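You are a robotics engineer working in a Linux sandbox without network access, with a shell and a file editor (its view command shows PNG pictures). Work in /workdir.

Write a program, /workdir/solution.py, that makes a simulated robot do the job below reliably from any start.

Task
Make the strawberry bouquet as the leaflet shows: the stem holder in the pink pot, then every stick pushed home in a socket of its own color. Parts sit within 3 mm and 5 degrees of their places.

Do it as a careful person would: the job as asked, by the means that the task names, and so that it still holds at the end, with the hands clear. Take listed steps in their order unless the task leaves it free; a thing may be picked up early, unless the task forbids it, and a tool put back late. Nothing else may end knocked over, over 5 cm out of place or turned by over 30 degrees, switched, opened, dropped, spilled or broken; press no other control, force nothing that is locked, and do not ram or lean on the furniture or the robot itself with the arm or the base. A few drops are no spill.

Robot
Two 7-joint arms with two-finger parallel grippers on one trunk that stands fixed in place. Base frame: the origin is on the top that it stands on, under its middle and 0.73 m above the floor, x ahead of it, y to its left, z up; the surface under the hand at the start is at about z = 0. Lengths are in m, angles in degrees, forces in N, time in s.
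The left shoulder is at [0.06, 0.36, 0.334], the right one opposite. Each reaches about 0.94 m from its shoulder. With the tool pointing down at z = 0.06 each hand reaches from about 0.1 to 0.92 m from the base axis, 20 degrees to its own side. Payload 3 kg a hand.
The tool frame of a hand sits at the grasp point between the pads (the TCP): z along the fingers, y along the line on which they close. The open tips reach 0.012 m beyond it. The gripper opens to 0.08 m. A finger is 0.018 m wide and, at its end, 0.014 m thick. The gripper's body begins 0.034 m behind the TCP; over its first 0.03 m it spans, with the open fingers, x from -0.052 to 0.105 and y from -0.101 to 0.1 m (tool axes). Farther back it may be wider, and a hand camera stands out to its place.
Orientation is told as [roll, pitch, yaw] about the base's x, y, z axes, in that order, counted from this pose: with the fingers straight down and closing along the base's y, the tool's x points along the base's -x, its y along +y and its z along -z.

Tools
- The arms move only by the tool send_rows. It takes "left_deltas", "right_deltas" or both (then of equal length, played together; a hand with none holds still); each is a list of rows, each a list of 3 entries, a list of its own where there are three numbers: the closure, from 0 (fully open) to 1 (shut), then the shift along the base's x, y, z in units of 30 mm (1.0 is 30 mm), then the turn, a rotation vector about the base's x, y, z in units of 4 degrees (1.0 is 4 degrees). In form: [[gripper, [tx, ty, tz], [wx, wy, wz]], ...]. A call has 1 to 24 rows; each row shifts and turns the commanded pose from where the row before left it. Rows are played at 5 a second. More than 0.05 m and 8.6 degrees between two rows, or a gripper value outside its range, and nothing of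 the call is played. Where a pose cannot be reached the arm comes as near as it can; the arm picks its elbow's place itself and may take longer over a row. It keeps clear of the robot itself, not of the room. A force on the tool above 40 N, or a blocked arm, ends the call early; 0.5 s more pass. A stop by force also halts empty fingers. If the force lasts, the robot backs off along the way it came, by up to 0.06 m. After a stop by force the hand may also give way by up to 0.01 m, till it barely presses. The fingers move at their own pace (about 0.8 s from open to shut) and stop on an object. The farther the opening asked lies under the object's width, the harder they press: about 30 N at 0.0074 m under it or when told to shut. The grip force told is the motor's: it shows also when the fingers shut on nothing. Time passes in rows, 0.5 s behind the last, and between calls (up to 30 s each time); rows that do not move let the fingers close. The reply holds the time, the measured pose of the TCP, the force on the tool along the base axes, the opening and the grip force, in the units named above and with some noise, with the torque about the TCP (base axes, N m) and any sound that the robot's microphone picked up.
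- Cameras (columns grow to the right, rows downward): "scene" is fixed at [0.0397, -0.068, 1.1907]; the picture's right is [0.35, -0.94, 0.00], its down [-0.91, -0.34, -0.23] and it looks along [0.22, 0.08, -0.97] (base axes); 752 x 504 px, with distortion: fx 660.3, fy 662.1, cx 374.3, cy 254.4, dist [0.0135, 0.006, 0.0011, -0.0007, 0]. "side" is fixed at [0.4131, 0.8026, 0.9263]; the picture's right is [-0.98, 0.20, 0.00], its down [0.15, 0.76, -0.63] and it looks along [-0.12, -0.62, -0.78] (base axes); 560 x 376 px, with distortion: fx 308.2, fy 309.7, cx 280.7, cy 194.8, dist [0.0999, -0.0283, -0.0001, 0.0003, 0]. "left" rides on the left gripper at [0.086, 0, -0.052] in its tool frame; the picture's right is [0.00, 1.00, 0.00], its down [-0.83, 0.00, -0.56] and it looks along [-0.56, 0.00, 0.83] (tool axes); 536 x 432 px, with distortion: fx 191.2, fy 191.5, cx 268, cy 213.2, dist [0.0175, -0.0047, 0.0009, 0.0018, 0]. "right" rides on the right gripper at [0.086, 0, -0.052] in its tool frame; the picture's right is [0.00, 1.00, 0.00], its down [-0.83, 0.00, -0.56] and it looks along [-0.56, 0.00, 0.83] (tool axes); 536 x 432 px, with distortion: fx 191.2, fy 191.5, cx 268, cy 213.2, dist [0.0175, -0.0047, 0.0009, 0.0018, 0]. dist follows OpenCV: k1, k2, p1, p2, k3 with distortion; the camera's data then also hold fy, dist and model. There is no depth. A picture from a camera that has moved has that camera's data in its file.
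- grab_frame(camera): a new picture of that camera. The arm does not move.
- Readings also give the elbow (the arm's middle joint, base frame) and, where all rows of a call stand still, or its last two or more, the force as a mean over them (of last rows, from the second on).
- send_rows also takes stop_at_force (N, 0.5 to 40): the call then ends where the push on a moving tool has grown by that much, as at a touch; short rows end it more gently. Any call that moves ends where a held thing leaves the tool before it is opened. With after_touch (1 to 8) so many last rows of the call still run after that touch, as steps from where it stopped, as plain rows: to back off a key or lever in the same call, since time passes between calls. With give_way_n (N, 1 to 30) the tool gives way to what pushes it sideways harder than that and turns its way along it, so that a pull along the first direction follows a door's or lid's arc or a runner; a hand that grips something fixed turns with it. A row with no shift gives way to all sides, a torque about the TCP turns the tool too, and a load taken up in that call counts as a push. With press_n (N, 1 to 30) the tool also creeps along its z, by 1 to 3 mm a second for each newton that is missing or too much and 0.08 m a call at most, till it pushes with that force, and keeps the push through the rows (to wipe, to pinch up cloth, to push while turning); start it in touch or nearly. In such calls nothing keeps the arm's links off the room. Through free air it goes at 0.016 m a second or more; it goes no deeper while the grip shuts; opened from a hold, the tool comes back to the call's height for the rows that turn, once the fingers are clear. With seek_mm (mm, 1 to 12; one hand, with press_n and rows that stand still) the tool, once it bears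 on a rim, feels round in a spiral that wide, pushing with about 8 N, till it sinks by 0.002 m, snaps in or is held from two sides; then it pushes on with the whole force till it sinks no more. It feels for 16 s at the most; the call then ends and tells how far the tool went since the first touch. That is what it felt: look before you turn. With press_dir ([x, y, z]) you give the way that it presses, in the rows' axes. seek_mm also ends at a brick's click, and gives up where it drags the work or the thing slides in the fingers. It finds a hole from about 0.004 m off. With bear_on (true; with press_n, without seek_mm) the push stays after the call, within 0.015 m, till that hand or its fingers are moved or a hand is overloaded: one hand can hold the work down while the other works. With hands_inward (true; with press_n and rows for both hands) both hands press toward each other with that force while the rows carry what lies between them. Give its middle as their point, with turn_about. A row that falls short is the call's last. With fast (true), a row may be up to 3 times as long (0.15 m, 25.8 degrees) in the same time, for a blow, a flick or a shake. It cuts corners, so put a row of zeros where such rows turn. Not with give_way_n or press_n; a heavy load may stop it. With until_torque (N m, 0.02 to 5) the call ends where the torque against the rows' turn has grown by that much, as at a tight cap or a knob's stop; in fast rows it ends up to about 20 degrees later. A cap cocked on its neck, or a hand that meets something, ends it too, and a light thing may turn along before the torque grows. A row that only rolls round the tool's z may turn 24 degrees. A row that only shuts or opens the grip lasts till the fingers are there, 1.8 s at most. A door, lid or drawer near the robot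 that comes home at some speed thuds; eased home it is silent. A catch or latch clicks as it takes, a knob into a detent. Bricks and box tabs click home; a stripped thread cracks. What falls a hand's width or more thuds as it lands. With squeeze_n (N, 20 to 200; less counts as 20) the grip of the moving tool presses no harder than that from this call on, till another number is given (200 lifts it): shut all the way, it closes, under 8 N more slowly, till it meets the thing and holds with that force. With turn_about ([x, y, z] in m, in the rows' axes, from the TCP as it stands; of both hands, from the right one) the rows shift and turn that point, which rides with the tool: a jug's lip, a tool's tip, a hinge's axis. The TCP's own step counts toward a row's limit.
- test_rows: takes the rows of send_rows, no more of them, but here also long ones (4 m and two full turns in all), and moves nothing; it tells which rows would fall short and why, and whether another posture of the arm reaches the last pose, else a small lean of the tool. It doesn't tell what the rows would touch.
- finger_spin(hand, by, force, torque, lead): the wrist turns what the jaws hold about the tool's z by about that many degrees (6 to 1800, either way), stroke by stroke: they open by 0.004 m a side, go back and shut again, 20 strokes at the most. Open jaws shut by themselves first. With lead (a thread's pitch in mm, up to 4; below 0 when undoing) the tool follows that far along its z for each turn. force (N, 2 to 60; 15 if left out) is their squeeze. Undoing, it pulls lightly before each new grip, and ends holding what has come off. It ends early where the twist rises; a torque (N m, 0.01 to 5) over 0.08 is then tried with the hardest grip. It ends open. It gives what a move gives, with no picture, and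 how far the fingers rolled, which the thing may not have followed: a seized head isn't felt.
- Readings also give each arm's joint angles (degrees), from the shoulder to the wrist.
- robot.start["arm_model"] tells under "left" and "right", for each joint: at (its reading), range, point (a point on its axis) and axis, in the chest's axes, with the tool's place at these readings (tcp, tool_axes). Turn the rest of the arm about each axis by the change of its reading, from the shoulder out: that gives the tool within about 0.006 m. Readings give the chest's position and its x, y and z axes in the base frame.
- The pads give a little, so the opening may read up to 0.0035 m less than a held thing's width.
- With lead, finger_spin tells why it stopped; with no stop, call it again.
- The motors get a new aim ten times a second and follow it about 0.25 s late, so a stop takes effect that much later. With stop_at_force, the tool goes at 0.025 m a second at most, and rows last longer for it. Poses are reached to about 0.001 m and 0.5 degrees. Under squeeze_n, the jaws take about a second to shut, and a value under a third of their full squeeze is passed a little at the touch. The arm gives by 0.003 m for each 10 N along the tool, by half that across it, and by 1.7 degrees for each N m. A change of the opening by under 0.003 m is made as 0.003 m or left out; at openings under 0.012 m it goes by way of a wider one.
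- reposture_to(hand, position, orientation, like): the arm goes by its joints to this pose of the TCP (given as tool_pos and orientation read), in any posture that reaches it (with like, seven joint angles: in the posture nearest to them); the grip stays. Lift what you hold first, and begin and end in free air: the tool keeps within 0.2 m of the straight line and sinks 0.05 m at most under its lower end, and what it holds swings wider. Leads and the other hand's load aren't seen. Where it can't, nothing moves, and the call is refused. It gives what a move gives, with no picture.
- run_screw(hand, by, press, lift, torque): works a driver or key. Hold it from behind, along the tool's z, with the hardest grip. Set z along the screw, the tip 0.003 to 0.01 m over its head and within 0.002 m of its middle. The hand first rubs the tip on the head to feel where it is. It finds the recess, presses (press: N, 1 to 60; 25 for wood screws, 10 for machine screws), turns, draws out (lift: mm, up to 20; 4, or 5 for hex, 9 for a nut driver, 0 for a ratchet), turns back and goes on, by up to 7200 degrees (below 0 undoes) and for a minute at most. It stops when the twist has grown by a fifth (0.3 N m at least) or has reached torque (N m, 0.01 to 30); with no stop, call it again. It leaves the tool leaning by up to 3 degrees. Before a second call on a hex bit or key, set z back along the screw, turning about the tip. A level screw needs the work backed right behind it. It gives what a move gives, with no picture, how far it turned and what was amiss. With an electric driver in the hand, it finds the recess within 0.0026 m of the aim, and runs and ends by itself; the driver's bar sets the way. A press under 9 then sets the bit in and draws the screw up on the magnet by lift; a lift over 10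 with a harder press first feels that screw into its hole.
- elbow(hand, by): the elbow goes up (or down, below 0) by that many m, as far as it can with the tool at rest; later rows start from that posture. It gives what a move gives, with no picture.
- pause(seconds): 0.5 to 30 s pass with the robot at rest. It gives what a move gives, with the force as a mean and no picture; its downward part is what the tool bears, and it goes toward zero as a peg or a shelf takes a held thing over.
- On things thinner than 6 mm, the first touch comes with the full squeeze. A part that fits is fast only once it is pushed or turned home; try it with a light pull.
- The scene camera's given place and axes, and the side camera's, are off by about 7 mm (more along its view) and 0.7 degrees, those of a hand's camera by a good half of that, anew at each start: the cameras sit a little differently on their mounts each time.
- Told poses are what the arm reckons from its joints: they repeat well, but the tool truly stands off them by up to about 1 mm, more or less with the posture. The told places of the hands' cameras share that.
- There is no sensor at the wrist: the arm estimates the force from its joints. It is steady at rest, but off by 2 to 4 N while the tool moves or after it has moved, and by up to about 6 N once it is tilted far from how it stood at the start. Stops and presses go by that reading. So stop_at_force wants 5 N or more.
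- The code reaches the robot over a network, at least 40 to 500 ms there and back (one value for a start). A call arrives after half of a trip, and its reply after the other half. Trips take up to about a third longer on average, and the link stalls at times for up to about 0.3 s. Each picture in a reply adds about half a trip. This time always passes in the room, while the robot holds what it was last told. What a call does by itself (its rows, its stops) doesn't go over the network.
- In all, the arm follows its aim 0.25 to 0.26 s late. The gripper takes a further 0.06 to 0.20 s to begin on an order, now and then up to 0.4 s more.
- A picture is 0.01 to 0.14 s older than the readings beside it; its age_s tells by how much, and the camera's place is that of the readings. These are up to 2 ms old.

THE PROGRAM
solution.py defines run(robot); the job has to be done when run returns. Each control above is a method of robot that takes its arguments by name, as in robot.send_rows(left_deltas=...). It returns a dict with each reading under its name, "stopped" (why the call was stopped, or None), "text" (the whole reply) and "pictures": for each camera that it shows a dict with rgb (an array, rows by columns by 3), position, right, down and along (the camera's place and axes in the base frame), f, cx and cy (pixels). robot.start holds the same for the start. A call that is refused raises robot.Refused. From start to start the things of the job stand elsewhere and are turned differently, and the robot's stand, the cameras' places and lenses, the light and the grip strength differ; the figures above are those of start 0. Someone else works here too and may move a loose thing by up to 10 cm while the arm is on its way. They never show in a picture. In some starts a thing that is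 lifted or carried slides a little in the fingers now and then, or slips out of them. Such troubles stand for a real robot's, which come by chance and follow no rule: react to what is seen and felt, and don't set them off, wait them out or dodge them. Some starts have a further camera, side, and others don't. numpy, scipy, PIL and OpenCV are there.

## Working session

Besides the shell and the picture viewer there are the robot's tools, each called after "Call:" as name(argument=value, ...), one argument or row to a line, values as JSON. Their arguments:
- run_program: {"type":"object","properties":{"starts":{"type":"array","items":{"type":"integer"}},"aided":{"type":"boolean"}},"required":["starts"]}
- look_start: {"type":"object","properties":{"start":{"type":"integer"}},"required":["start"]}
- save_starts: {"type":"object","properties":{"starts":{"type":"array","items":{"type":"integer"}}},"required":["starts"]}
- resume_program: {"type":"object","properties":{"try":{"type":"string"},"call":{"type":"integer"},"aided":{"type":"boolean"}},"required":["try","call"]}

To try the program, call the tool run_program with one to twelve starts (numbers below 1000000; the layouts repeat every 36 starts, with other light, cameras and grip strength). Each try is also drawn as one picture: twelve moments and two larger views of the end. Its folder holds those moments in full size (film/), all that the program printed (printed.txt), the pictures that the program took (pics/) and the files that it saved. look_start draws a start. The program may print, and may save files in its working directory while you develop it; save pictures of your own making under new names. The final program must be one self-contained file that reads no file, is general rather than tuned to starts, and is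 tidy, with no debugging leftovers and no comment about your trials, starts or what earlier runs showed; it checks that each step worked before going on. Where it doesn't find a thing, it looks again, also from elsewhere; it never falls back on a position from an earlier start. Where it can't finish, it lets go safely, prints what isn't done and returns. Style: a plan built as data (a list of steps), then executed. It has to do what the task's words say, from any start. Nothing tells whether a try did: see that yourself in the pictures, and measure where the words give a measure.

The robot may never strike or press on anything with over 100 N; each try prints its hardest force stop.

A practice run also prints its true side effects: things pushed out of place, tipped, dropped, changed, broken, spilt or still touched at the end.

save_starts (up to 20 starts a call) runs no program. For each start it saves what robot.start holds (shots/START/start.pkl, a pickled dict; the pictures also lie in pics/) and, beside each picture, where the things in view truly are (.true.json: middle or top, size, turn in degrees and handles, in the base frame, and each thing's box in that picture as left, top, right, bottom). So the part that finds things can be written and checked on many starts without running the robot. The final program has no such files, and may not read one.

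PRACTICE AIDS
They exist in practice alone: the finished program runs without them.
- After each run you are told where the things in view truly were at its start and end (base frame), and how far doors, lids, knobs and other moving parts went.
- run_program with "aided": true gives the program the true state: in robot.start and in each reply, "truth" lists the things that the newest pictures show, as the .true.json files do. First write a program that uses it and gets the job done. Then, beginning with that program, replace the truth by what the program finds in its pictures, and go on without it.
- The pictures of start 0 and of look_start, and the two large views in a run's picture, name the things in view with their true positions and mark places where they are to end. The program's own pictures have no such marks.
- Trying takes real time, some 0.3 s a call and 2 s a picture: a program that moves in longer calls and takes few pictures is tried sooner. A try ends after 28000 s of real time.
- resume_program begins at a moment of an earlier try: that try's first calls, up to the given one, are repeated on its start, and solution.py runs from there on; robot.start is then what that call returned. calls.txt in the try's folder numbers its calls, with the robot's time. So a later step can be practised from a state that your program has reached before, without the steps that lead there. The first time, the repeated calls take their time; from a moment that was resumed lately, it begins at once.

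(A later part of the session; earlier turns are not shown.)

```bash
cd /workdir && cat src/h_plan.py
```

```text
# ---------------------------------------------------------------------------- ways to do things

RUN_UP = 70 * MM  # straight part before a grasp
BACK_OFF = 38 * MM  # straight part after letting go
STAGING = 12 * MM  # height of a stick's tip over its socket where the straight part begins
LIFT = 0.11
RELEASE = 7 * MM  # how far each finger moves to let go in free air
PLANTING_ANGLES = np.arange(-30, 61, 10) * DEG
ELBOW_ROOM, POLE_ROOM, LEAFLET_ROOM = 0.385, 0.255, 0.07  # how far from a shoulder, and so on, the pot should stand
POT_PLAY = 43 * MM  # how far the pot may be shifted for that
HAND_OVER_COST = 3.0
HIDDEN_COST = 1.5  # of a socket that the hand's camera will not see
IMPOSSIBLE = 100.0  # a cost from which on a way is not taken
# A grasp is set by: distance below the head, angle of the tip from the fingers toward the camera, roll round the
# stick, skew of the pads, how far the fingers stop short, how far they stand aside, and their play on either side.
GRASP_UNITS = np.array([MM, DEG, DEG, DEG, MM, MM, MM])
HEAD_LIMITS = np.array([[0, -115, -360, -65, 0, -3, 3.5], [0, 115, 360, 65, 7, 3, 8]]) * GRASP_UNITS
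SHAFT_LIMITS = np.array([[32, -150, -360, -15, 0, -5, 4.5], [140, 150, 360, 15, 9, 5, 9]]) * GRASP_UNITS


@dataclass(eq=False)
class Grasps:
    """Tool poses in a thing's frame, one or a stack of them."""
    tool: np.ndarray
    width: np.ndarray
    opening: np.ndarray
    cost: np.ndarray
    settings: np.ndarray

    def __getitem__(self, index):
        return Grasps(*(column[index] for column in vars(self).values()))

    def __add__(self, more):
        return Grasps(*map(np.concatenate, zip(vars(self).values(), vars(more).values())))

    @property
    def on_head(self):
        return self.settings[..., 0] == 0


@dataclass(eq=False)
class Way:
    """A tool pose that a hand can get to on a straight line from a posture."""
    hand: Hand
    tool: np.ndarray
    posture: np.ndarray
    cost: float
    choice: int
    thing: Thing = None
    grasp: Grasps = None
    exit: list = None
    socket: int = None
    drags: bool = False  # the thing stays on the table

    def shift_for(self, seen):
        """How far the grasp has to shift to meet the thing where it is seen."""
        return (seen.frame @ self.grasp.tool)[:3, 3] - self.tool[:3, 3]

    def suits(self, seen):
        return norm(self.shift_for(seen)) < 9 * MM and angle_between(seen.axis, self.thing.axis) < 9 * DEG


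def stick_grasps(kind, settings):
    on_head = settings[:, :1] == 0
    settings = np.where(on_head, np.clip(settings, *HEAD_LIMITS), np.clip(settings, *SHAFT_LIMITS))
    below, angle, roll, skew, short, aside, play = settings.T
    on_head = on_head[:, 0]
    np.minimum(below, kind.length - 5 * MM, out=below)
    if kind.flat:
        roll[on_head] = np.round(roll[on_head] / (np.pi / 2)) * np.pi / 2
        skew[on_head & (np.abs(np.sin(roll)) < 0.5)] = 0
    tools = pose(np.outer(-below, EZ), spin(2, roll) @ spin(1, -angle) @ TOOL_DOWN @ spin(2, skew))
    points = place(invert(tools[on_head]), HEART if kind.flat else BERRY)
    touching = [side * points[..., 1:2] > (side * points[..., 1:2]).max(1, keepdims=True) - MM for side in (1, -1)]
    one, two = ((points * near).sum(1) / near.sum(1) for near in touching)
    middle, width = np.zeros((len(tools), 3)), np.full(len(tools), 2 * SHAFT_RADIUS)
    middle[on_head], width[on_head] = (one + two) / 2, np.ptp(points[..., 1], axis=1)
    cost = ((below - 42 * MM) / 0.04) ** 2 + ((np.abs(angle) - np.pi / 2) / 0.7) ** 2 + (skew / 0.2) ** 2 + 0.3 * (angle < 0)
    cost[on_head] = (angle_between(one - two, EY) / 0.25) ** 4 + np.abs(skew[on_head]) + (skew[on_head] / 0.6) ** 4
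    cost += tight(10 * MM - short + 2 * MM * on_head, 3 * MM) + tight(play - np.abs(aside), 3 * MM) + (aside / 0.008) ** 2
    return Grasps(tools @ pose(middle + np.outer(aside, EY) - np.outer(short, EZ)), width, width + 2 * play, cost, settings)


def rolls_of(kind, step):
    """The turns about its shaft that leave a stick looking the same."""
    return np.arange(0, 360, 180 if kind.flat else step) * DEG


def head_grasps(kind, rolls=None, plays=(5 * MM, 8 * MM)):
    rolls = rolls_of(kind, 15) if rolls is None else rolls
    return stick_grasps(kind, grid([0], PLANTING_ANGLES, rolls, [0], [4 * MM], [0], plays))


def shaft_grasps(kind):
    return stick_grasps(kind, grid(np.arange(40, kind.length / MM - 8, 15), [-110, -90, -70, 70, 90, 110],
                                   np.arange(0, 360, 15), [0], [2], [0], [9]) * GRASP_UNITS)


def holder_grasps():
    """From above, by the middle socket."""
    turns = np.arange(0, 360, 7.5) * DEG
    return Grasps(pose(EZ * 47 * MM, spin(2, turns) @ TOOL_DOWN), *np.outer([16 * MM, 32 * MM, 0], np.ones(len(turns))),
                  np.zeros((len(turns), 7)))


def wall_grasps():
    """From above, with the pot's wall between the pads."""
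    turns, sides = grid(np.arange(0, 360, 15), [0, 180]).T * DEG
    tools = pose(axes=spin(2, turns)) @ pose(np.array([0, 61, 66]) * MM, spin(0, -10 * DEG) @ spin(2, sides) @ TOOL_DOWN)
    return Grasps(tools, *np.outer([7 * MM, 26 * MM, 0], np.ones(len(tools))), np.zeros((len(tools), 7)))


def clear_of(thing, grasps):
    """Those of the grasps whose open hand comes in without touching the thing."""
    fingers, body = hand_gaps(grasps.tool, grasps.opening, thing.filling, RUN_UP)
    return grasps[(fingers > 0.5 * MM) & (body > 3 * MM)]


def backed(tools, distance=RUN_UP):
    return tools @ pose(-EZ * distance)


def along_path(path, step):
    return np.vstack([np.linspace(a, b, int(norm(b - a) / step) + 2) for a, b in zip([np.zeros(3)] + path, path)])


def tight(gap, scale):
    return 3 * np.minimum(np.exp(np.minimum(-gap / scale, 3)), 2 + np.abs(gap) / scale * 0.5)


def tightness(fingers, body):
    """A cost for small gaps of the fingers and of the gripper's body."""
    return tight(fingers, 3 * MM) + tight(body, 6 * MM) + IMPOSSIBLE * ((fingers < MM) | (body < 2 * MM))


def cost_of(way):
    return way.cost if way else IMPOSSIBLE


def cheapest(ways):
    return min(ways, key=cost_of, default=None)


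def thinned(costs):
    """The possible choices, cheapest first, and ever fewer of the dearer ones."""
    order = np.argsort(costs)[:(costs < IMPOSSIBLE).sum()]
    ranks = np.unique((1.02 ** np.arange(400) - 1) // 0.02).astype(int)
    return order[ranks[ranks < len(order)]]


def clear_paths(thing, others, paths):
    """Those of the paths (lists of shifts) on which the thing moves none of the others."""
    own = thing.balls()
    near = [some[norm(some[:, :3] - thing.position) < 0.25] for some in (other.balls() for other in others)]
    trees = [(cKDTree(some[:, :3]), np.append(some[:, 3], 0)) for some in near if len(some)]

    def gap(shifts, tree, radii):
        distance, index = tree.query(own[:, :3] + shifts[:, None], distance_upper_bound=0.06)
        return (distance - radii[index] - own[:, 3]).min()

    allowed = [min(gap(np.zeros((1, 3)), *tree), MM) - 1.5 * MM for tree in trees]
    return (path for path in paths if all(gap(along_path(path, 2 * MM), *tree) > least for tree, least in zip(trees, allowed)))


def bearings(thing, turns):
    """Level directions, in degrees from that of a lying stick."""
    ahead = unit(across(thing.axis, EZ)) if thing.kind else thing.frame[:3, 0]
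    return spin(2, np.array(turns) * DEG) @ ahead


def exits(thing, others):
    """A few paths that take the thing out of its place."""
    if thing.kind and thing.standing:
        return [[thing.axis * LIFT]]
    paths = [[EZ * LIFT]] + [[(way + EZ * rise) * length, way * length + EZ * LIFT] for length in (0.02, 0.045, 0.08)
                             for rise in (1, 0.15) for way in bearings(thing, (0, 90, -90, 180, 45, -45, 135, -135))]
    return list(itertools.islice(clear_paths(thing, others, paths), 4))


def fingertip_holds(stick):
    """Grasps that only rest the ends of both fingers on a lying stick's head."""
    height, opening = np.array((7, 6) if stick.kind.flat else (16, 24)) * MM
    turns, leans = grid(np.arange(0, 360, 15), np.arange(-30, 31, 10)).T * DEG
    tools = pose(stick.position + EZ * height, spin(2, turns) @ spin(1, leans) @ TOOL_DOWN)
    lowest_edge = np.outer(-np.sign(tools[:, 2, 0].round(2)) * FINGER_BOXES[0, 1], EX) + EZ * FINGER_BOXES[0, 5]
    opening = np.full(len(tools), opening)
    return Grasps(invert(stick.frame) @ tools @ pose(-lowest_edge), opening, opening, 2 * np.abs(leans), np.zeros((len(tools), 7)))


def anyhow(hand, grasps):
    return 0.0


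def for_laying_down(hand, grasps):
    """Only a stick that is held from its side can be laid down."""
    return IMPOSSIBLE * (np.abs(np.abs(grasps.settings[:, 1]) - np.pi / 2) > 50 * DEG)


class Planner:
    """Looks for ways on the model of the table, with the idle arm at rest."""

    def __init__(self, table, hands, shunned):
        self.table, self.hands, self.shunned = table, hands, shunned

    def among(self, sticks):
        """A planner for the same table with just these sticks on it."""
        table = copy.copy(self.table)
        table.sticks = sticks
        return Planner(table, self.hands, self.shunned)

    def without(self, *gone):
        return self.among([stick for stick in self.table.sticks if stick not in gone])

    def clearance(self, hand, things, held=None):
        idle = self.hands[OTHER[hand.name]].arm
        return Clearance(hand.arm, self.table, things, 0.05, idle.balls(rest_posture(idle), 0.05), held)

    def clearances(self, things):
        """The clearance of each hand's arm, and that of a gripper on its own."""
        return ({hand: self.clearance(hand, things) for hand in self.hands.values()},
                Clearance(None, self.table, things, 0, np.vstack([hand.arm.foot for hand in self.hands.values()])))

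    def best_way(self, hand, clear, tools, costs, moves):
        """The cheapest of the tool poses from which the arm can make moves(choice).

        These are lists of poses; the first list leads, backwards, to where the approach begins.
        """
        for tool in self.shunned:
            costs = costs + 5 * np.exp(-(norm(tools[:, :3, 3] - tool[:3, 3]) / 0.015) ** 2
                                       - ((tools[:, :3, :3] - tool[:3, :3]) ** 2).sum((1, 2)) / 0.4)
        order, best = thinned(costs), None
        for batch in np.array_split(order, len(order) // 30 + 1):
            if len(batch) == 0 or costs[batch[0]] + 0.3 > cost_of(best):
                break
            index, postures, strain = clear.postures_for(tools[batch])
            totals = costs[batch[index]] + 0.6 * strain
            for i in np.argsort(totals)[:40]:
                choice = batch[index[i]]
                if totals[i] > cost_of(best):
                    break
                trails = [hand.arm.follow(postures[i], *move, step=0.02) for move in moves(choice)]
                if trails and all(trail is not None for trail in trails) and clear.links(np.vstack(trails)).min() > -3 * MM:
                    best = Way(hand, tools[choice], trails[0][-1], totals[i], choice)
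        return best

    def pick(self, thing, going_on):
        """The best way to pick the thing up, or None.  going_on(hand, grasps) is the cost of what follows."""
        paths = exits(thing, self.table.things(thing))
        if not paths:
            return None
        clear, room = self.clearances(self.table.obstacles(thing))

        def rated(grasps):
            grasps = clear_of(thing, grasps[(thing.frame @ grasps.tool)[:, 2, 2] < -0.25])
            tools = thing.frame @ grasps.tool
            gaps = room.hand(tools, grasps.opening, RUN_UP, grasps.width)
            return replace(grasps, cost=grasps.cost + 0.7 * (1 + tools[:, 2, 2]) + tightness(*gaps))

        def best_of(grasps):
            tools = thing.frame @ grasps.tool

            @cache
            def exit_for(choice):
                return next((path for path in paths if tightness(*room.hand(
                    shifted(tools[choice], along_path(path, 8 * MM)), grasps.width[choice])).max() < IMPOSSIBLE), None)

            def moves(choice):
                path = exit_for(choice)
                return [[backed(tools[choice])], shifted(tools[choice], np.array(path))] if path else []

            way = cheapest([self.best_way(hand, clear[hand], tools, grasps.cost + going_on(hand, grasps), moves)
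                            for hand in clear])
            return way and replace(way, thing=thing, grasp=grasps[way.choice], exit=exit_for(way.choice))

        if not thing.kind:
            return best_of(rated(holder_grasps()))
        grasps = rated(head_grasps(thing.kind) + shaft_grasps(thing.kind))
        found = best_of(grasps)
        if found and found.grasp.cost < 2.5:
            return found
        for limits in (HEAD_LIMITS, SHAFT_LIMITS):
            some = rated(stick_grasps(thing.kind, self.grasps_from_above(thing, limits, 1500)))
            for spread in (0.4, 0.25, 0.15, 0.1):
                luck = RANDOM.gumbel(0, 8 * spread, len(some.cost))
                seeds = np.repeat(some.settings[np.argsort(some.cost % IMPOSSIBLE - luck)[:80]], 6, 0)
                noise = RANDOM.normal(0, spread, seeds.shape) * [30, 20, 20, 30, 5, 5, 4] * GRASP_UNITS
                some += rated(stick_grasps(thing.kind, seeds + noise * (limits[0] < limits[1])))
            grasps += some
        return best_of(grasps)

    def slide(self, thing, grasps, costs, shift):
        """The best way to shift the thing along the table with one of the grasps, or None."""
        clear, room = self.clearances(self.table.obstacles(thing))
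        tools = thing.frame @ grasps.tool
        ends = shifted(tools, shift)
        costs = costs + np.max([tightness(*room.hand(shifted(tools, step), grasps.opening, RUN_UP))
                                for step in along_path([shift], 0.015)], 0)
        way = cheapest([self.best_way(hand, clear[hand], tools, costs, lambda choice: (
            [backed(tools[choice])], [ends[choice], backed(ends[choice])])) for hand in clear])
        return way and replace(way, thing=thing, grasp=grasps[way.choice], exit=[shift], drags=True)

    def drag(self, stick, going_on):
        """The best way to press on a lying stick's head and slide it to where it is easier to pick up, or None."""
        if not stick.kind or stick.standing:
            return None
        grasps, ways = fingertip_holds(stick), []
        paths = [[way * length] for length in (0.04, 0.08, 0.12) for way in bearings(stick, np.arange(0, 360, 22.5))]
        for (shift,) in clear_paths(stick, self.table.things(stick), paths):
            would_roll = (np.abs((stick.frame @ grasps.tool)[:, :3, 1] @ unit(shift)) < 0.85) & (not stick.kind.flat)
            way = self.slide(stick, grasps, grasps.cost + 30 * norm(shift) + IMPOSSIBLE * would_roll, shift)
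            if cost_of(way) < cost_of(cheapest(ways)):
                way.cost += cost_of(self.without(stick).pick(stick.at(shifted(stick.frame, shift)), going_on))
< truncated lines 313-314 >
...return cheapest([way for way in ways if way.cost < IMPOSSIBLE])

    def near_pot(self, stick):
        return norm(stick.balls()[:, :2] - self.table.pot.position[:2]).min() < 0.19

    def later(self, stick, kinds, going_on):
        """The cost of picking the stick up when it is the last of its kind, and the bouquet has these kinds."""
        staying = [other for other in self.table.sticks if KINDS.index(other.kind) > KINDS.index(stick.kind)]
        return cost_of(self.among(staying + self.table.bouquet(kinds)).pick(stick, going_on))

    def most_pressing(self, things, going_on):
        """The way to pick one of the things that is easy now, or that will only get harder; or None."""
        def rank(way):
            stick = way.thing
            if not (stick.kind and self.near_pot(stick) and len(ways) > 1):
                return way.cost
            return 2 * way.cost - min(self.later(stick, KINDS[:KINDS.index(stick.kind) + 1], going_on), way.cost + 15)
        ways = list(filter(None, (self.pick(thing, going_on) for thing in things)))
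        return min(ways, key=rank, default=None)

    def toward(self, things, going_on):
        """The next move toward having one of the things in hand: to pick it, to drag it or to pick another; or None."""
        return (self.most_pressing(things, going_on) or cheapest([self.drag(thing, going_on) for thing in things])
                or self.blocker(things, going_on))

    def fenced_in(self, kind):
        """The way to move a stick of a later kind that this kind would put out of reach, or None."""
        rank = KINDS.index(kind)
        for stick in self.table.waiting():
            if KINDS.index(stick.kind) > rank and self.near_pot(stick):
                later = self.later(stick, KINDS[:rank + 1], anyhow)
                way = self.pick(stick, for_laying_down) if later > 12 else None
                if way is None and later == IMPOSSIBLE:
                    way = self.toward([stick], anyhow)
                if cost_of(way) < later - 5:
                    return way
        return None

    def blocker(self, things, going_on):
        """The way to pick a stick that lies in the way of one of the things, or None."""
        def distance(stick):
            return min(ball_gap(stick.balls()[None], thing.balls())[0] for thing in things)

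        def frees(gone):
            planner = self.without(*gone)
            return any(planner.pick(thing, going_on) for thing in things) or any(planner.drag(thing, going_on) for thing in things)

        near = sorted((stick for stick in self.table.waiting() if stick not in things and distance(stick) < 0.15), key=distance)[:8]
        if not frees(near):
            return None
        for stick in near[::-1]:
            if frees([other for other in near if other is not stick]):
                near.remove(stick)
        return cheapest([self.pick(stick, for_laying_down) or self.pick(stick, anyhow) for stick in near])

    def grasps_from_above(self, stick, limits, count):
        """Random settings for grasps that come more or less from above."""
        settings = RANDOM.uniform(limits[0], np.minimum(limits[1], [stick.kind.length] + [9] * 6), (count, 7))
        up, side = stick.frame[2, :3], RANDOM.choice([-1, 1], count)
        lean = RANDOM.normal(0, 1, (2, count)) * RANDOM.choice([4, 12, 30], (2, count)) * DEG
        settings[:, 1] = side * (np.arccos(up[2]) + lean[0])
        settings[:, 2] = np.arctan2(-side * up[1], -side * up[0]) + lean[1]
        return settings

    def plantings(self, kind, holds, home, things):
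        """The tool poses that put a stick home, and for each of the holds the best way of each hand."""
        homes = home @ pose(axes=spin(2, rolls_of(kind, 7.5)))
        rise, opening = home[:3, 2] * (SOCKET_DEPTH + STAGING), kind.thickness + 10 * MM
        mouth = place(home, np.array([[0, 0, SOCKET_DEPTH - kind.length]]))
        clear, room = self.clearances(things)
        for hold in holds:
            tools = homes @ invert(hold)
            costs = tightness(*room.hand(tools, opening, BACK_OFF))
            for share in (0.5, 1):
                gaps = tightness(*room.hand(shifted(tools, rise * share), opening - 8 * MM))
                costs += np.where(gaps < IMPOSSIBLE, 0.2 * gaps, gaps)
            eyes = place(shifted(tools, rise), CAMERA_MOUNT[None, :3, 3])
            sight_lines = mouth + (eyes - mouth) * np.linspace(0.15, 0.8, 12)[:, None]
            costs += HIDDEN_COST * (room.to_points(sight_lines) < 3 * MM)

            def way_for(hand, tools=tools, costs=costs):
                return self.best_way(hand, clear[hand], tools, costs, lambda choice: (
                    [shifted(tools[choice], rise)], [backed(tools[choice], BACK_OFF)]))
            yield way_for

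    def plant(self, hand, urgency):
        """The best way to push the held stick home, or None; urgency is a rebate for each socket."""
        ways, things = [], self.table.obstacles()
        for socket in self.table.free_sockets(hand.held.kind):
            way = next(self.plantings(hand.held.kind, [hand.held.frame], self.table.home(socket), things))(hand)
            ways.append(way and replace(way, socket=socket, cost=way.cost - urgency.get(socket, 0)))
        return cheapest(ways)

    def draw_pot(self, places):
        """The way to draw the pot to where there is more room to work round it, near one of the places; or None."""
        pot, grasps, around = self.table.pot, wall_grasps(), rings([(POT_PLAY * share, 0) for share in (0.4, 0.7, 1)])
        goals = np.vstack([pot.position] + [spot + around for spot in places]) * [1, 1, 0]
        shifts = goals - goals[0]
        on_the_way = [place_balls(shifted(pot.frame, shifts * share), pot.filling) for share in (0.25, 0.5, 0.75, 1)]
        to_fixed, to_any = (np.min([ball_gap(pots, some) for pots in on_the_way], 0)
                            for some in (self.table.obstacles(pot, *self.table.sticks), self.table.obstacles(pot)))
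        lack = np.max([*(ELBOW_ROOM - norm((goals - hand.arm.shoulder)[:, :2]) for hand in self.hands.values()),
                       POLE_ROOM - norm(goals), LEAFLET_ROOM - ball_gap(on_the_way[-1], self.table.leaflet.balls())], 0)
        costs = ((np.maximum(lack, 0) / 0.015) ** 2 + 3 * (norm(shifts) / POT_PLAY) ** 0.3 + 0.3 * tight(to_any, 0.01)
                 + IMPOSSIBLE * (to_fixed < min(to_fixed[0], 4 * MM)))
        sides = across((pot.frame @ grasps.tool)[:, :3, 3] - pot.position, EZ)
        better = shifts[np.argsort(costs)[:(costs < costs[0]).sum()]]
        return next(filter(None, (self.slide(pot, grasps, 4 * angle_between(sides, shift), shift) for shift in better)), None)

    def holder_turn(self):
        """How to turn the holder in the pot, so that its hardest outer socket is as easy as can be."""
        table, outer = copy.copy(self.table), KINDS[-1]
        table.sticks, table.holder = [], make_holder(pose())
        holds = invert(head_grasps(outer, [0], [0]).tool)[::2]

        def hardness(socket, things, enough):
            least = IMPOSSIBLE
            for way_for, hand in itertools.product(self.plantings(outer, holds, table.home(socket), things), self.hands.values()):
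                least = min(least, cost_of(way_for(hand)))
                if least < enough:
                    break
            return least

        worst = {}
        for turn in np.arange(0, 90, 7.5) * DEG:
            table.holder.frame = pose(table.pot.position + EZ * HOLDER_SEAT, spin(2, turn))
            table.sticks = table.bouquet(KINDS[:-1])
            things, limit, worst[turn] = table.obstacles(), min(worst.values(), default=np.inf), 0
            for socket in sorted(table.free_sockets(outer), key=lambda socket: table.home(socket)[0, 3]):
                if worst[turn] < limit:
                    worst[turn] = max(worst[turn], hardness(socket, things, max(worst[turn], 2)))
        return min(worst, key=worst.get)

    def seat(self, hand):
        """The best way to set the held holder into the pot, or None."""
        seats = pose(self.table.pot.position + EZ * HOLDER_SEAT, spin(2, self.holder_turn() + np.arange(4) * np.pi / 2))
        tools, clear = seats @ invert(hand.held.frame), self.clearance(hand, self.table.obstacles())
        return self.best_way(hand, clear, tools, tightness(*clear.hand(tools, 0.03, RUN_UP)),
                             lambda choice: [[shifted(tools[choice], EZ * RUN_UP)]])

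    def lay_down(self, hand, count=6000):
        """The best way to put the held thing on a free spot of the table, or None."""
        table, thing, uniform = self.table, hand.held, RANDOM.uniform
        spots = table.middle + uniform([0.17, -0.46, 0], [0.46, 0.5, 0], (count, 3))
        lean = uniform(78, 102, count) * DEG if thing.kind else np.zeros(count)
        tools = pose(spots, spin(2, uniform(0, 7, count)) @ spin(1, lean) @ spin(2, uniform(0, 7, count))) @ invert(thing.frame)
        tools = tools[tools[:, 2, 2] < -0.55][:1200]
        if len(tools) == 0:
            return None
        load, fingers = place_balls(tools, thing.balls()), place(tools, both_fingers(FINGER_CORNERS, hand.opening))
        lowest = np.minimum((load[..., 2] - load[..., 3]).min(1), fingers[..., 2].min(1) - MM)
        tools = shifted(tools, np.outer(MM - lowest, EZ))
        load, middles = place_balls(tools, thing.balls()), (tools @ thing.frame)[:, :3, 3]
        clear = self.clearance(hand, table.obstacles())
        room, from_pot = clear.to_things(load), norm(load[..., :2] - table.pot.position[:2]).min(1)
        costs = (middles[:, 2] / (4 * MM) + 2 * tools[:, 2, 2] + tight(room - 0.02, 0.012) + IMPOSSIBLE * (room < 4 * MM)
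                 + tight(from_pot - 0.17, 0.02) + tight(ball_gap(load, np.vstack([clear.bulky, hand.arm.foot])) - 0.04, 0.02)
                 + tightness(np.ones(len(tools)), clear.hand(tools, hand.opening + 0.014, RUN_UP)[1]))
        return self.best_way(hand, clear, tools, costs, lambda choice: (
            [shifted(tools[choice], EZ * RUN_UP)], [backed(tools[choice], BACK_OFF)]))

    def hand_over(self, giver, going_on, count=5000):
        """The best ways for the giver and for the other hand to meet, or None."""
        taker, stick = self.hands[OTHER[giver.name]], giver.held
        grasps = clear_of(stick, head_grasps(stick.kind, plays=[8 * MM]) + shaft_grasps(stick.kind))
        takes = stick.frame @ grasps.tool
        swept = place_balls(backed(pose(), np.array([[0], [0.025], [0.05]])), hand_balls(giver.opening + 2 * RELEASE))
        gaps = hand_gaps(takes, grasps.opening, np.vstack([hand_balls(giver.opening), *swept]), RUN_UP, grasps.width)
        costs = (grasps.cost + going_on(taker, grasps) + tightness(gaps[0] - MM, gaps[1] - 4 * MM) + 0.5 * takes[:, 2, 0])
        choices = RANDOM.choice(np.argsort(costs)[:60], count)
        choices = choices[costs[choices] < IMPOSSIBLE]
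        gives = pose(axes=Rotation.from_quat(RANDOM.normal(size=(len(choices), 4))).as_matrix())
        meetings = self.table.middle * [1, 0.5, 0] + RANDOM.uniform([0.32, -0.12, 0.26], [0.5, 0.12, 0.4], (len(choices), 3))
        gives = shifted(gives, meetings - (gives @ stick.frame)[:, :3, 3])
        tools = {giver: gives, taker: gives @ takes[choices]}
        costs = costs[choices] + sum(2 * (1 - tools[hand][:, :3, 2] @ unit([0.2, -hand.arm.shoulder[1], -0.4] * np.array([0.4, 1, 1])))
                                     for hand in tools)
        ground = backdrop(place(backed(tools[taker]), CAMERA_MOUNT[None, :3, 3])[:, 0], meetings)
        costs += HIDDEN_COST * ~(self.table.inside(ground, 0.03) & (np.abs(ground[:, 0] - self.table.middle[0] - 0.25) < 0.25))
        some = np.argsort(costs)[:400]
        things, postures, clear = self.table.obstacles(), {}, {}
        for hand in tools:
            if len(some) == 0:
                return None
            clear[hand] = self.clearance(hand, things, stick.balls() if hand is giver else None)
            gap = np.min([*clear[hand].hand(tools[hand][some], 0.05, RUN_UP), clear[hand].load(tools[hand][some])], 0)
            some = some[gap > 0.02]
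            index, found, strain = clear[hand].postures_for(tools[hand][some], most=1)
            order = np.argsort(-strain)
            postures[hand] = dict(zip(some[index[order]], zip(found[order], strain[order])))
            some = some[np.unique(index)]
        totals = {i: costs[i] + 0.6 * sum(postures[hand][i][1] for hand in tools) for i in some}
        for i in sorted(totals, key=totals.get):
            trails = {hand: hand.arm.follow(postures[hand][i][0], backed(tools[hand][i]), step=0.02) for hand in tools}
            if any(trail is None or clear[hand].links(trail).min() < 0 for hand, trail in trails.items()):
                continue
            if all(ball_gap(hand.arm.link_balls(hand.arm.frames(trails[hand])),
                            other.arm.balls(trails[other][0], 0.05)).min() > 0.02 for hand, other in (tools, list(tools)[::-1])):
                return (Way(giver, tools[giver][i], trails[giver][0], totals[i], i),
                        Way(taker, tools[taker][i], trails[taker][-1], totals[i], i, grasp=grasps[choices[i]]))
        return None


class Outlook:
    """What it will cost to get a stick of one kind home, by the hand that has it and by how it holds it."""

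    def __init__(self, planner, kind):
        table, hands = planner.table, list(planner.hands.values())
        holds, things = invert(head_grasps(kind, [0], [0]).tool), table.obstacles()
        sockets = table.free_sockets(kind)
        costs = np.array([[[cost_of(way_for(hand)) for hand in hands]
                           for way_for in planner.plantings(kind, holds, table.home(socket), things)] for socket in sockets])
        # The hardest sockets come first, while they have the fewest neighbours.
        rebates = 1.5 * np.minimum(costs.min((1, 2)), 12)
        costs = np.where(costs < IMPOSSIBLE, costs - rebates[:, None, None], 2 * IMPOSSIBLE).min(0)
        self.kind, self.possible = kind, costs.min() < IMPOSSIBLE
        self.urgency = dict(zip(sockets, rebates + costs.min()))
        self.direct = {hand.name: costs[:, i] - costs.min() for i, hand in enumerate(hands)}

    def handing_on(self, hand, on_head):
        """The cost if the stick has to change hands first."""
        own, other = self.direct[hand.name].min(), self.direct[OTHER[hand.name]].min()
        return np.minimum(own + 2 * HAND_OVER_COST, other + np.where(on_head, 3, 1) * HAND_OVER_COST)

    def going_on(self, hand, grasps):
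        _, angle, roll, skew = grasps.settings.T[:4]
        straight = grasps.on_head & (np.abs(skew) < 12 * DEG) & (np.abs(np.sin(roll)) * self.kind.flat < 0.5)
        direct = np.interp(angle * 0.999, PLANTING_ANGLES, self.direct[hand.name], IMPOSSIBLE, IMPOSSIBLE)
        return np.minimum(np.where(straight, direct, IMPOSSIBLE), self.handing_on(hand, grasps.on_head))
```

```bash
cd /workdir && cat src/i_job.py
```

```text
# ---------------------------------------------------------------------------- doing things

TOUCH, GENTLE, FIRM = 7, 20, 30  # N: a touch, the grip on a head, and that on a shaft
CLOSE_LOOK = 25 * MM  # how far from a tight grasp a second picture is taken
HOVER = 5 * MM  # height of a stick's tip over its socket for the last picture
OVERSHOOT = 7 * MM  # how far beyond its place a thing is aimed, so that a touch ends the move
TWIST = 2.5 * DEG  # how far a heart's face may be turned from its place
FEELERS = (0, 2 * MM, -2 * MM)  # where the tip is tried, toward the camera and away from it


def squared_up(thing, grasp):
    """The thing's frame in the tool's, once the pads have drawn it to their middle and laid it flat against them."""
    short, aside = grasp.settings[4:6]
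    middle, turn = place(thing.frame @ grasp.tool, np.array([[0, -aside, short]]))[0], np.eye(3)
    if thing.kind and not grasp.on_head:
        turn = turn_onto(thing.axis, across(thing.axis, EY))
    elif thing.kind and thing.kind.flat and abs(thing.frame[1, 1]) > 0.7:
        turn = turn_onto(thing.frame[:3, 1], EY * thing.frame[1, 1])
    return pose(across(middle, EY), turn) @ pose(-middle) @ thing.frame


class Job(Workplace):
    """The handling of the things; each action checks its outcome and raises Setback if it failed."""

    def __init__(self, robot):
        super().__init__(robot)
        self.shunned = []  # tool poses that did not work
        self.pot_places = []  # where the pot stood at first, and where someone else has put it since

    @property
    def planner(self):
        return Planner(self.table, self.hands, self.shunned)

    @property
    def loaded(self):
        return next((hand for hand in self.hands.values() if hand.held), None)

    def go_to_start(self, way, posture=None):
        try:
            self.travel(way.hand, way.posture if posture is None else posture)
        except Setback:
            self.shunned.append(way.tool)
            raise

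    @contextmanager
    def taking(self, way, posture=None):
        """Goes to the start of the way.  After a setback the hand comes back there, and the way is shunned."""
        self.go_to_start(way, posture)
        start = way.hand.tool
        try:
            yield
        except Setback as setback:
            if not isinstance(setback, Slide):
                self.shunned.append(way.tool)
            way.hand.move(start, step=0.01, stop_at_force=20)
            raise

    def ease(self, hand, goal, force=TOUCH):
        """A straight move that ends at a touch.  Returns how far from the goal it ended."""
        stopped = hand.move(goal, step=5 * MM, stop_at_force=force)
        if stopped and "force" not in stopped:
            raise held_up(hand, stopped)
        return norm(hand.tool[:3, 3] - goal[:3, 3]) if stopped else 0.0

    def back_off(self, hand):
        """Out along the way in, and on for as long again where there is room."""
        shift = -hand.tool[:3, 2] * BACK_OFF
        twice = self.farther(hand, hand.posture, shift, 2) is not None
        hand.move(shifted(hand.tool, shift * (1 + twice)), step=0.01, stop_at_force=20)

    def farther(self, hand, posture, shift, times=1):
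        """The posture after so many straight moves, if the last leads into more open room; else None."""
        trail = hand.arm.follow(posture, shifted(hand.arm.tool(posture), shift * times))
        if trail is not None:
            gaps = self.clearance(hand).free(trail[len(trail) * (times - 1) // times:])
            if gaps.min() >= min(gaps[0] - MM, 8 * MM):
                return trail[-1]
        return None

    def release(self, hand, play):
        hand.held = None
        hand.grip(hand.opening + 2 * MM + 2 * play)

    def go_in(self, way, seen):
        """Brings the open fingers round the thing by sight.  Returns its frame in the tool's."""
        hand, grasp, thing = way.hand, way.grasp, way.thing
        for distance in (CLOSE_LOOK, 0) if grasp.cost > 2 else (0,):
            if seen is None:
                raise Setback("a thing is not where it was seen")
            if not way.suits(seen):
                raise Setback("a thing has moved")
            short = self.ease(hand, backed(shifted(way.tool, way.shift_for(seen)), distance))
            if short > 3 * MM:
                raise Setback(f"the {hand.name} hand met something on its way in")
            if short:
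                hand.move(backed(hand.tool, 0.7 * MM))
            if distance:
                seen = self.spot(thing, self.look(hand), [seen.frame]) or seen
        return invert(hand.tool) @ seen.frame

    def shut(self, way, squeeze):
        """Shuts the fingers, and tells if they stop at the thing's width."""
        hand, grasp, on_head = way.hand, way.grasp, way.thing.kind and way.grasp.on_head
        hand.grip(0, GENTLE if on_head else squeeze)
        return max(grasp.width - 6 * MM, EMPTY) < hand.opening < grasp.width + (8 if on_head else 3) * MM

    @contextmanager
    def reaching(self, way):
        """Brings the hand to a thing on the table, and gives the thing's frame in the tool's."""
        hand = way.hand
        self.park(self.other(hand))
        if self.clearance(hand).hand(hand.tool[None], hand.opening, shut_to=0)[0][0] < 3 * MM:
            self.park(hand)
        hand.grip(min(hand.opening, way.grasp.opening))
        with self.taking(way):
            hand.grip(way.grasp.opening)
            yield self.go_in(way, self.spot(way.thing, self.look(hand)))

    def drag(self, way):
        """Slides a lying stick along under the fingertips."""
        hand, press = way.hand, dict(press_n=5, press_dir=[0, 0, -1])
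        with self.reaching(way):
            hand.send([(np.zeros(3), np.zeros(3))] * 5, **press)
            if hand.move(shifted(hand.tool, way.exit[0]), step=4 * MM, stop_at_force=15, **press):
                self.shunned.append(way.tool)
        hand.move(backed(hand.tool), step=0.01, stop_at_force=20)
        self.survey()

    def pick(self, way):
        hand, thing = way.hand, way.thing
        with self.reaching(way) as frame:
            if not self.shut(way, FIRM):
                hand.grip(way.grasp.opening)
                raise Setback(f"the {hand.name} hand did not get hold")
            hand.take(thing, squared_up(thing.at(frame), way.grasp))
            self.table.remove(thing)
            start = hand.tool
            for shift in way.exit:
                if self.ease(hand, shifted(start, shift), 15) > 0.02:
                    self.ease(hand, start)
                    self.release(hand, 4 * MM)
                    raise Setback("a thing is caught where it lies")

    def hand_over(self, giver, going_on):
        ways = self.planner.hand_over(giver, going_on)
        if ways is None:
            raise Detour("the hands find no way to meet")
        (give, take), taker, held = ways, self.other(giver), giver.held
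        self.park(taker)
        self.go_to_start(give)
        taker.grip(take.grasp.opening)
        with self.taking(take):
            view = self.look(taker, without=giver)
            take.thing = giver.load
            seen = self.spot(take.thing, view, jostled(take.thing.frame), needed=2 * SEEN)
            if seen is None:
                swung = giver.tool @ pose(axes=spin(1, np.arange(-120, 121, 5) * DEG)) @ held.frame
                seen = self.spot(take.thing, view, [*jostled(take.thing.frame), *swung])
            if seen is None:
                raise Detour("the stick cannot be made out between the hands")
            if not take.suits(seen):
                seen = held.at(seen.frame)
                fit([seen], [view, self.look(giver, without=giver)], (10, 6, 3, 2), freedom=3)
                held.frame = invert(giver.tool) @ seen.frame
                raise Slide("the stick has turned in the fingers")
            frame = self.go_in(take, seen)
            giver.grip(0, GENTLE)  # a stick breaks between two firm grips
            giver.held = None  # the taker may draw the stick out of the giver's fingers
            if not self.shut(take, GENTLE) and (giver.opening > EMPTY or taker.opening < EMPTY):
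                giver.held = held
                taker.grip(take.grasp.opening)
                raise Setback(f"the {taker.name} hand did not get hold")
        taker.take(held, squared_up(held.at(frame), take.grasp))
        self.release(giver, RELEASE)
        if not take.grasp.on_head:
            taker.grip(0, FIRM)
        giver.move(backed(giver.tool), stop_at_force=20)
        self.park(giver)

    def take_aim(self, way, far):
        """Looks from over the socket.  Returns the holder as seen from here, and the tool pose that puts the stick home."""
        hand = way.hand
        view = self.look(hand)
        if self.has_slid(hand, view, by_tip=far):
            raise Slide("the stick has slid in the fingers")
        holder = self.spot_in_pot(view)
        home, tool = home_in(holder, way.socket), way.tool if far else hand.tool
        tilt = np.cross((tool @ hand.held.frame)[:3, 2], home[:3, 2]) * far
        axes = Rotation.from_rotvec(tilt).as_matrix() @ (tool @ hand.held.frame)[:3, :3]
        length = EZ * hand.held.kind.length
        return holder, pose(place(home, -length[None])[0], axes) @ pose(length) @ invert(hand.held.frame)

    def insert(self, way):
        """Pushes the held stick home and lets go."""
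        hand, table = way.hand, self.table
        out = table.home(way.socket)[:3, 2]
        self.park(self.other(hand))
        with self.taking(way, self.farther(hand, way.posture, out * 0.03)):
            holder, target = self.take_aim(way, far=True)
            for feeler in FEELERS:
                if self.ease(hand, shifted(target, out * (SOCKET_DEPTH + HOVER))) > 3 * MM:
                    raise Setback("the stick met something on its way to the socket")
                holder, target = self.take_aim(way, far=False)
                aim = shifted(target, feeler * unit(across(target[:3, 0], out)))
                self.ease(hand, shifted(aim, out * (SOCKET_DEPTH + HOVER - 2 * MM)))
                short = self.ease(hand, shifted(aim, -out * OVERSHOOT))
                if 0 < short < OVERSHOOT + 4 * MM:
                    break
                hand.move(shifted(aim, out * (SOCKET_DEPTH + HOVER + 3 * MM)), step=0.01)
                if not short:
                    raise Detour("the stick finds no bottom")
            else:
                raise Detour("the stick does not find its socket")
        home = home_in(holder, way.socket)
        stick = Stick(hand.held.kind, pose(home[:3, 3], axes_from(out, hand.load.frame[:3, 0])), socket=way.socket)
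        hold = hand.held.frame
        table.sticks.append(stick)
        self.leave_standing(hand, stick)
        for _ in range(2 * stick.kind.flat):
            twist = (offset(home, stick.frame)[1] @ out + np.pi / 2) % np.pi - np.pi / 2
            if abs(twist) < TWIST:
                break
            if self.ease(hand, stick.frame @ pose(axes=spin(2, -twist)) @ invert(hold)) < 3 * MM:
                hand.grip(0, GENTLE)  # the pads turn the heart's face outward again
            self.leave_standing(hand, stick)
        stick.frame = table.holder.frame @ invert(holder.frame) @ stick.frame

    def leave_standing(self, hand, stick):
        """Lets go of a stick in its socket, backs off and looks at it."""
        hand.held = None
        hand.grip(stick.kind.thickness + 9 * MM)
        self.back_off(hand)
        if not self.stands(stick, self.look(hand)):
            stick.socket = None
            raise Setback("the stick is not seen standing in its socket")

    def set_down(self, hand, target):
        """Lowers the held thing till it touches, lets go and backs off."""
        self.ease(hand, shifted(target, EZ * 0.02))
        self.ease(hand, shifted(target, -EZ * 5 * MM))
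        if hand.tool[2, 3] - target[2, 3] > 5 * MM:
            raise Detour("something is in the way of setting down")
        frame, kind = hand.load.frame, hand.held.kind
        self.release(hand, 6 * MM)
        self.back_off(hand)
        if kind:
            self.table.sticks.append(Stick(kind, frame))
        else:
            self.table.holder = make_holder(frame)

    def unload(self, hand):
        """Puts what the hand holds on a free spot, by way of the other hand where it must."""
        way = self.planner.lay_down(hand)
        if way is None and hand.held.kind:
            self.hand_over(hand, for_laying_down)
            way = self.planner.lay_down(self.other(hand))
        if way is None:
            raise Setback("there is no place to put a thing down")
        self.park(self.other(way.hand))
        with self.taking(way):
            self.set_down(way.hand, way.tool)
        self.survey()

    def deliver(self, hand):
        """Gets the held stick into a socket, changing hands where it must."""
        outlook = Outlook(self.planner, hand.held.kind)
        for _ in range(4):
            on_head, way = norm(hand.held.position) < 25 * MM, None
            limit = min(outlook.handing_on(hand, on_head) + 3, IMPOSSIBLE)
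            if on_head and angle_between(-hand.held.axis, spin(1, 7 * DEG) @ EZ) < 45 * DEG:
                self.park(self.other(hand))
                self.measure_hold(hand)
                way = self.planner.plant(hand, outlook.urgency)
            if cost_of(way) < limit:
                return self.insert(way)
            self.hand_over(hand, outlook.going_on)
            hand = self.other(hand)
        raise Detour("the stick cannot be brought to a socket")

    def clear_away(self, way):
        """Moves a stick out of the way."""
        if way.drags:
            self.drag(way)
        else:
            self.pick(way)
            self.unload(way.hand)

    def fetch(self, wanted, going_on):
        """Picks up the one of wanted() that is most pressing, first clearing away what lies in the way."""
        for _ in range(8):
            if not wanted():
                raise Setback("the next thing is not in sight")
            way = self.planner.toward(wanted(), going_on)
            if way is None:
                break
            if way.thing in wanted() and not way.drags:
                self.pick(way)
                return way.hand
            self.clear_away(way)
        raise Setback("the next thing is out of reach")

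    # The steps of the plan.

    def draw_pot(self):
        """Where the arms have no room to work round the pot, takes it by its wall and draws it a little aside."""
        if all(norm(self.table.pot.position - spot) > POT_PLAY + 6 * MM for spot in self.pot_places):
            self.pot_places.append(self.table.pot.position)
        way = None if self.loaded else self.planner.draw_pot(self.pot_places)
        if way is None:
            return
        hand = way.hand
        with self.reaching(way):
            try:
                if not self.shut(way, FIRM):
                    raise Setback(f"the {hand.name} hand did not get hold of the pot")
                for shift in (EZ * 3 * MM, way.exit[0], -EZ * 3 * MM):
                    self.ease(hand, shifted(hand.tool, shift), 20)
            finally:
                hand.grip(way.grasp.opening)
        hand.move(backed(hand.tool), step=0.01, stop_at_force=20)
        self.survey()

    def seat_holder(self):
        if self.loaded and self.loaded.held.kind:
            self.unload(self.loaded)
        hand = self.loaded or self.fetch(lambda: [self.table.holder], anyhow)
        way, table = self.planner.seat(hand), self.table
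        if way is None:
            self.unload(hand)
            raise Detour("the pot is out of this hand's reach")
        axes = (way.tool @ hand.held.frame)[:3, :3]
        self.park(self.other(hand))
        with self.taking(way):
            view = self.look(hand)
            held, own_view = self.refit_hold(hand, view, (7, 4, 2.5, 1.5))
            if evidence(held, own_view) > SEEN:
                hand.held.frame = held.frame
            pot = self.spot(table.pot, view)
            if pot is None or norm(pot.position - table.pot.position) > 0.01:
                raise Setback("the pot has moved")
            seat = pose(pot.position + EZ * HOLDER_SEAT, axes)
            self.set_down(hand, seat @ invert(hand.held.frame))
        seen = self.spot(table.holder, self.look(hand), [seat])
        if seen is None or norm(seen.position - seat[:3, 3]) > 6 * MM:
            raise Setback("the holder is not seen to sit in the pot")
        table.holder.frame = pose(table.pot.position + EZ * HOLDER_SEAT, axes_from(EZ, seen.frame[:3, 0]))

    def make_room(self, kind):
        """Moves away the sticks that the bouquet would fence in once it has this kind."""
        for _ in range(5):
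            way = None if self.loaded else self.planner.fenced_in(kind)
            if way is None:
                return
            self.clear_away(way)

    def plant_stick(self, kind):
        if self.loaded and self.loaded.held.kind is not kind:
            self.unload(self.loaded)
        if not self.loaded:
            outlook = Outlook(self.planner, kind)
            if not outlook.possible:
                raise Setback(f"no socket for a {kind.name} can be reached")
            self.fetch(lambda: self.table.waiting(kind), outlook.going_on)
        self.deliver(self.loaded)

    def let_go(self):
        """Puts down whatever is still held, and takes both hands out of the way."""
        for _ in range(3):
            with suppress(Exception):
                if self.loaded:
                    self.unload(self.loaded)
                for hand in self.hands.values():
                    self.park(hand)


# ---------------------------------------------------------------------------- the plan

@dataclass(frozen=True)
class Step:
    """One line of the plan; it is due until the bouquet has this many sticks of the kind."""
    action: str
    kind: Kind = None
    count: int = 0
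    tries: int = 15

    def due(self, table):
        if self.kind is None:
            return not table.seated
        return table.seated and table.planted(self.kind) < self.count

    def carry_out(self, job):
        getattr(job, self.action)(*[self.kind] * (self.kind is not None))


PLAN = [Step("draw_pot", tries=4), Step("seat_holder")] + [
    step for kind in KINDS
    for step in [Step("make_room", kind, 1, tries=5)] + [Step("plant_stick", kind, count + 1) for count in range(kind.count)]]
SURVEYS = 25
KNOCKS = 4  # after so many the table is not as it was understood, and the work is given up


def work_through(job, tries):
    """Carries out the steps that are due.  Tells whether there was any."""
    busy = False
    for step in PLAN:
        while step.due(job.table) and tries[step] < step.tries:
            tries[step] += 1
            busy = True
            try:
                step.carry_out(job)
                break
            except Detour as detour:
                print(f"Another way is needed: {detour}.")
    return busy


def run(robot):
    job, tries = Job(robot), dict.fromkeys(PLAN, 0)
    for _ in range(SURVEYS):
        try:
            job.survey()
            if not work_through(job, tries):
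                break
        except Exception as setback:  # whatever it was, a new survey starts from what is there
            print(f"Setback: {setback}.")
        if job.knocks >= KNOCKS:
            break
    job.let_go()
    if not job.table.seated:
        print("Not done: the stem holder is not in the pot.")
    for kind in KINDS:
        if job.table.free_sockets(kind):
            print(f"Not done: {len(job.table.free_sockets(kind))} of the sockets for a {kind.name} are empty.")
```

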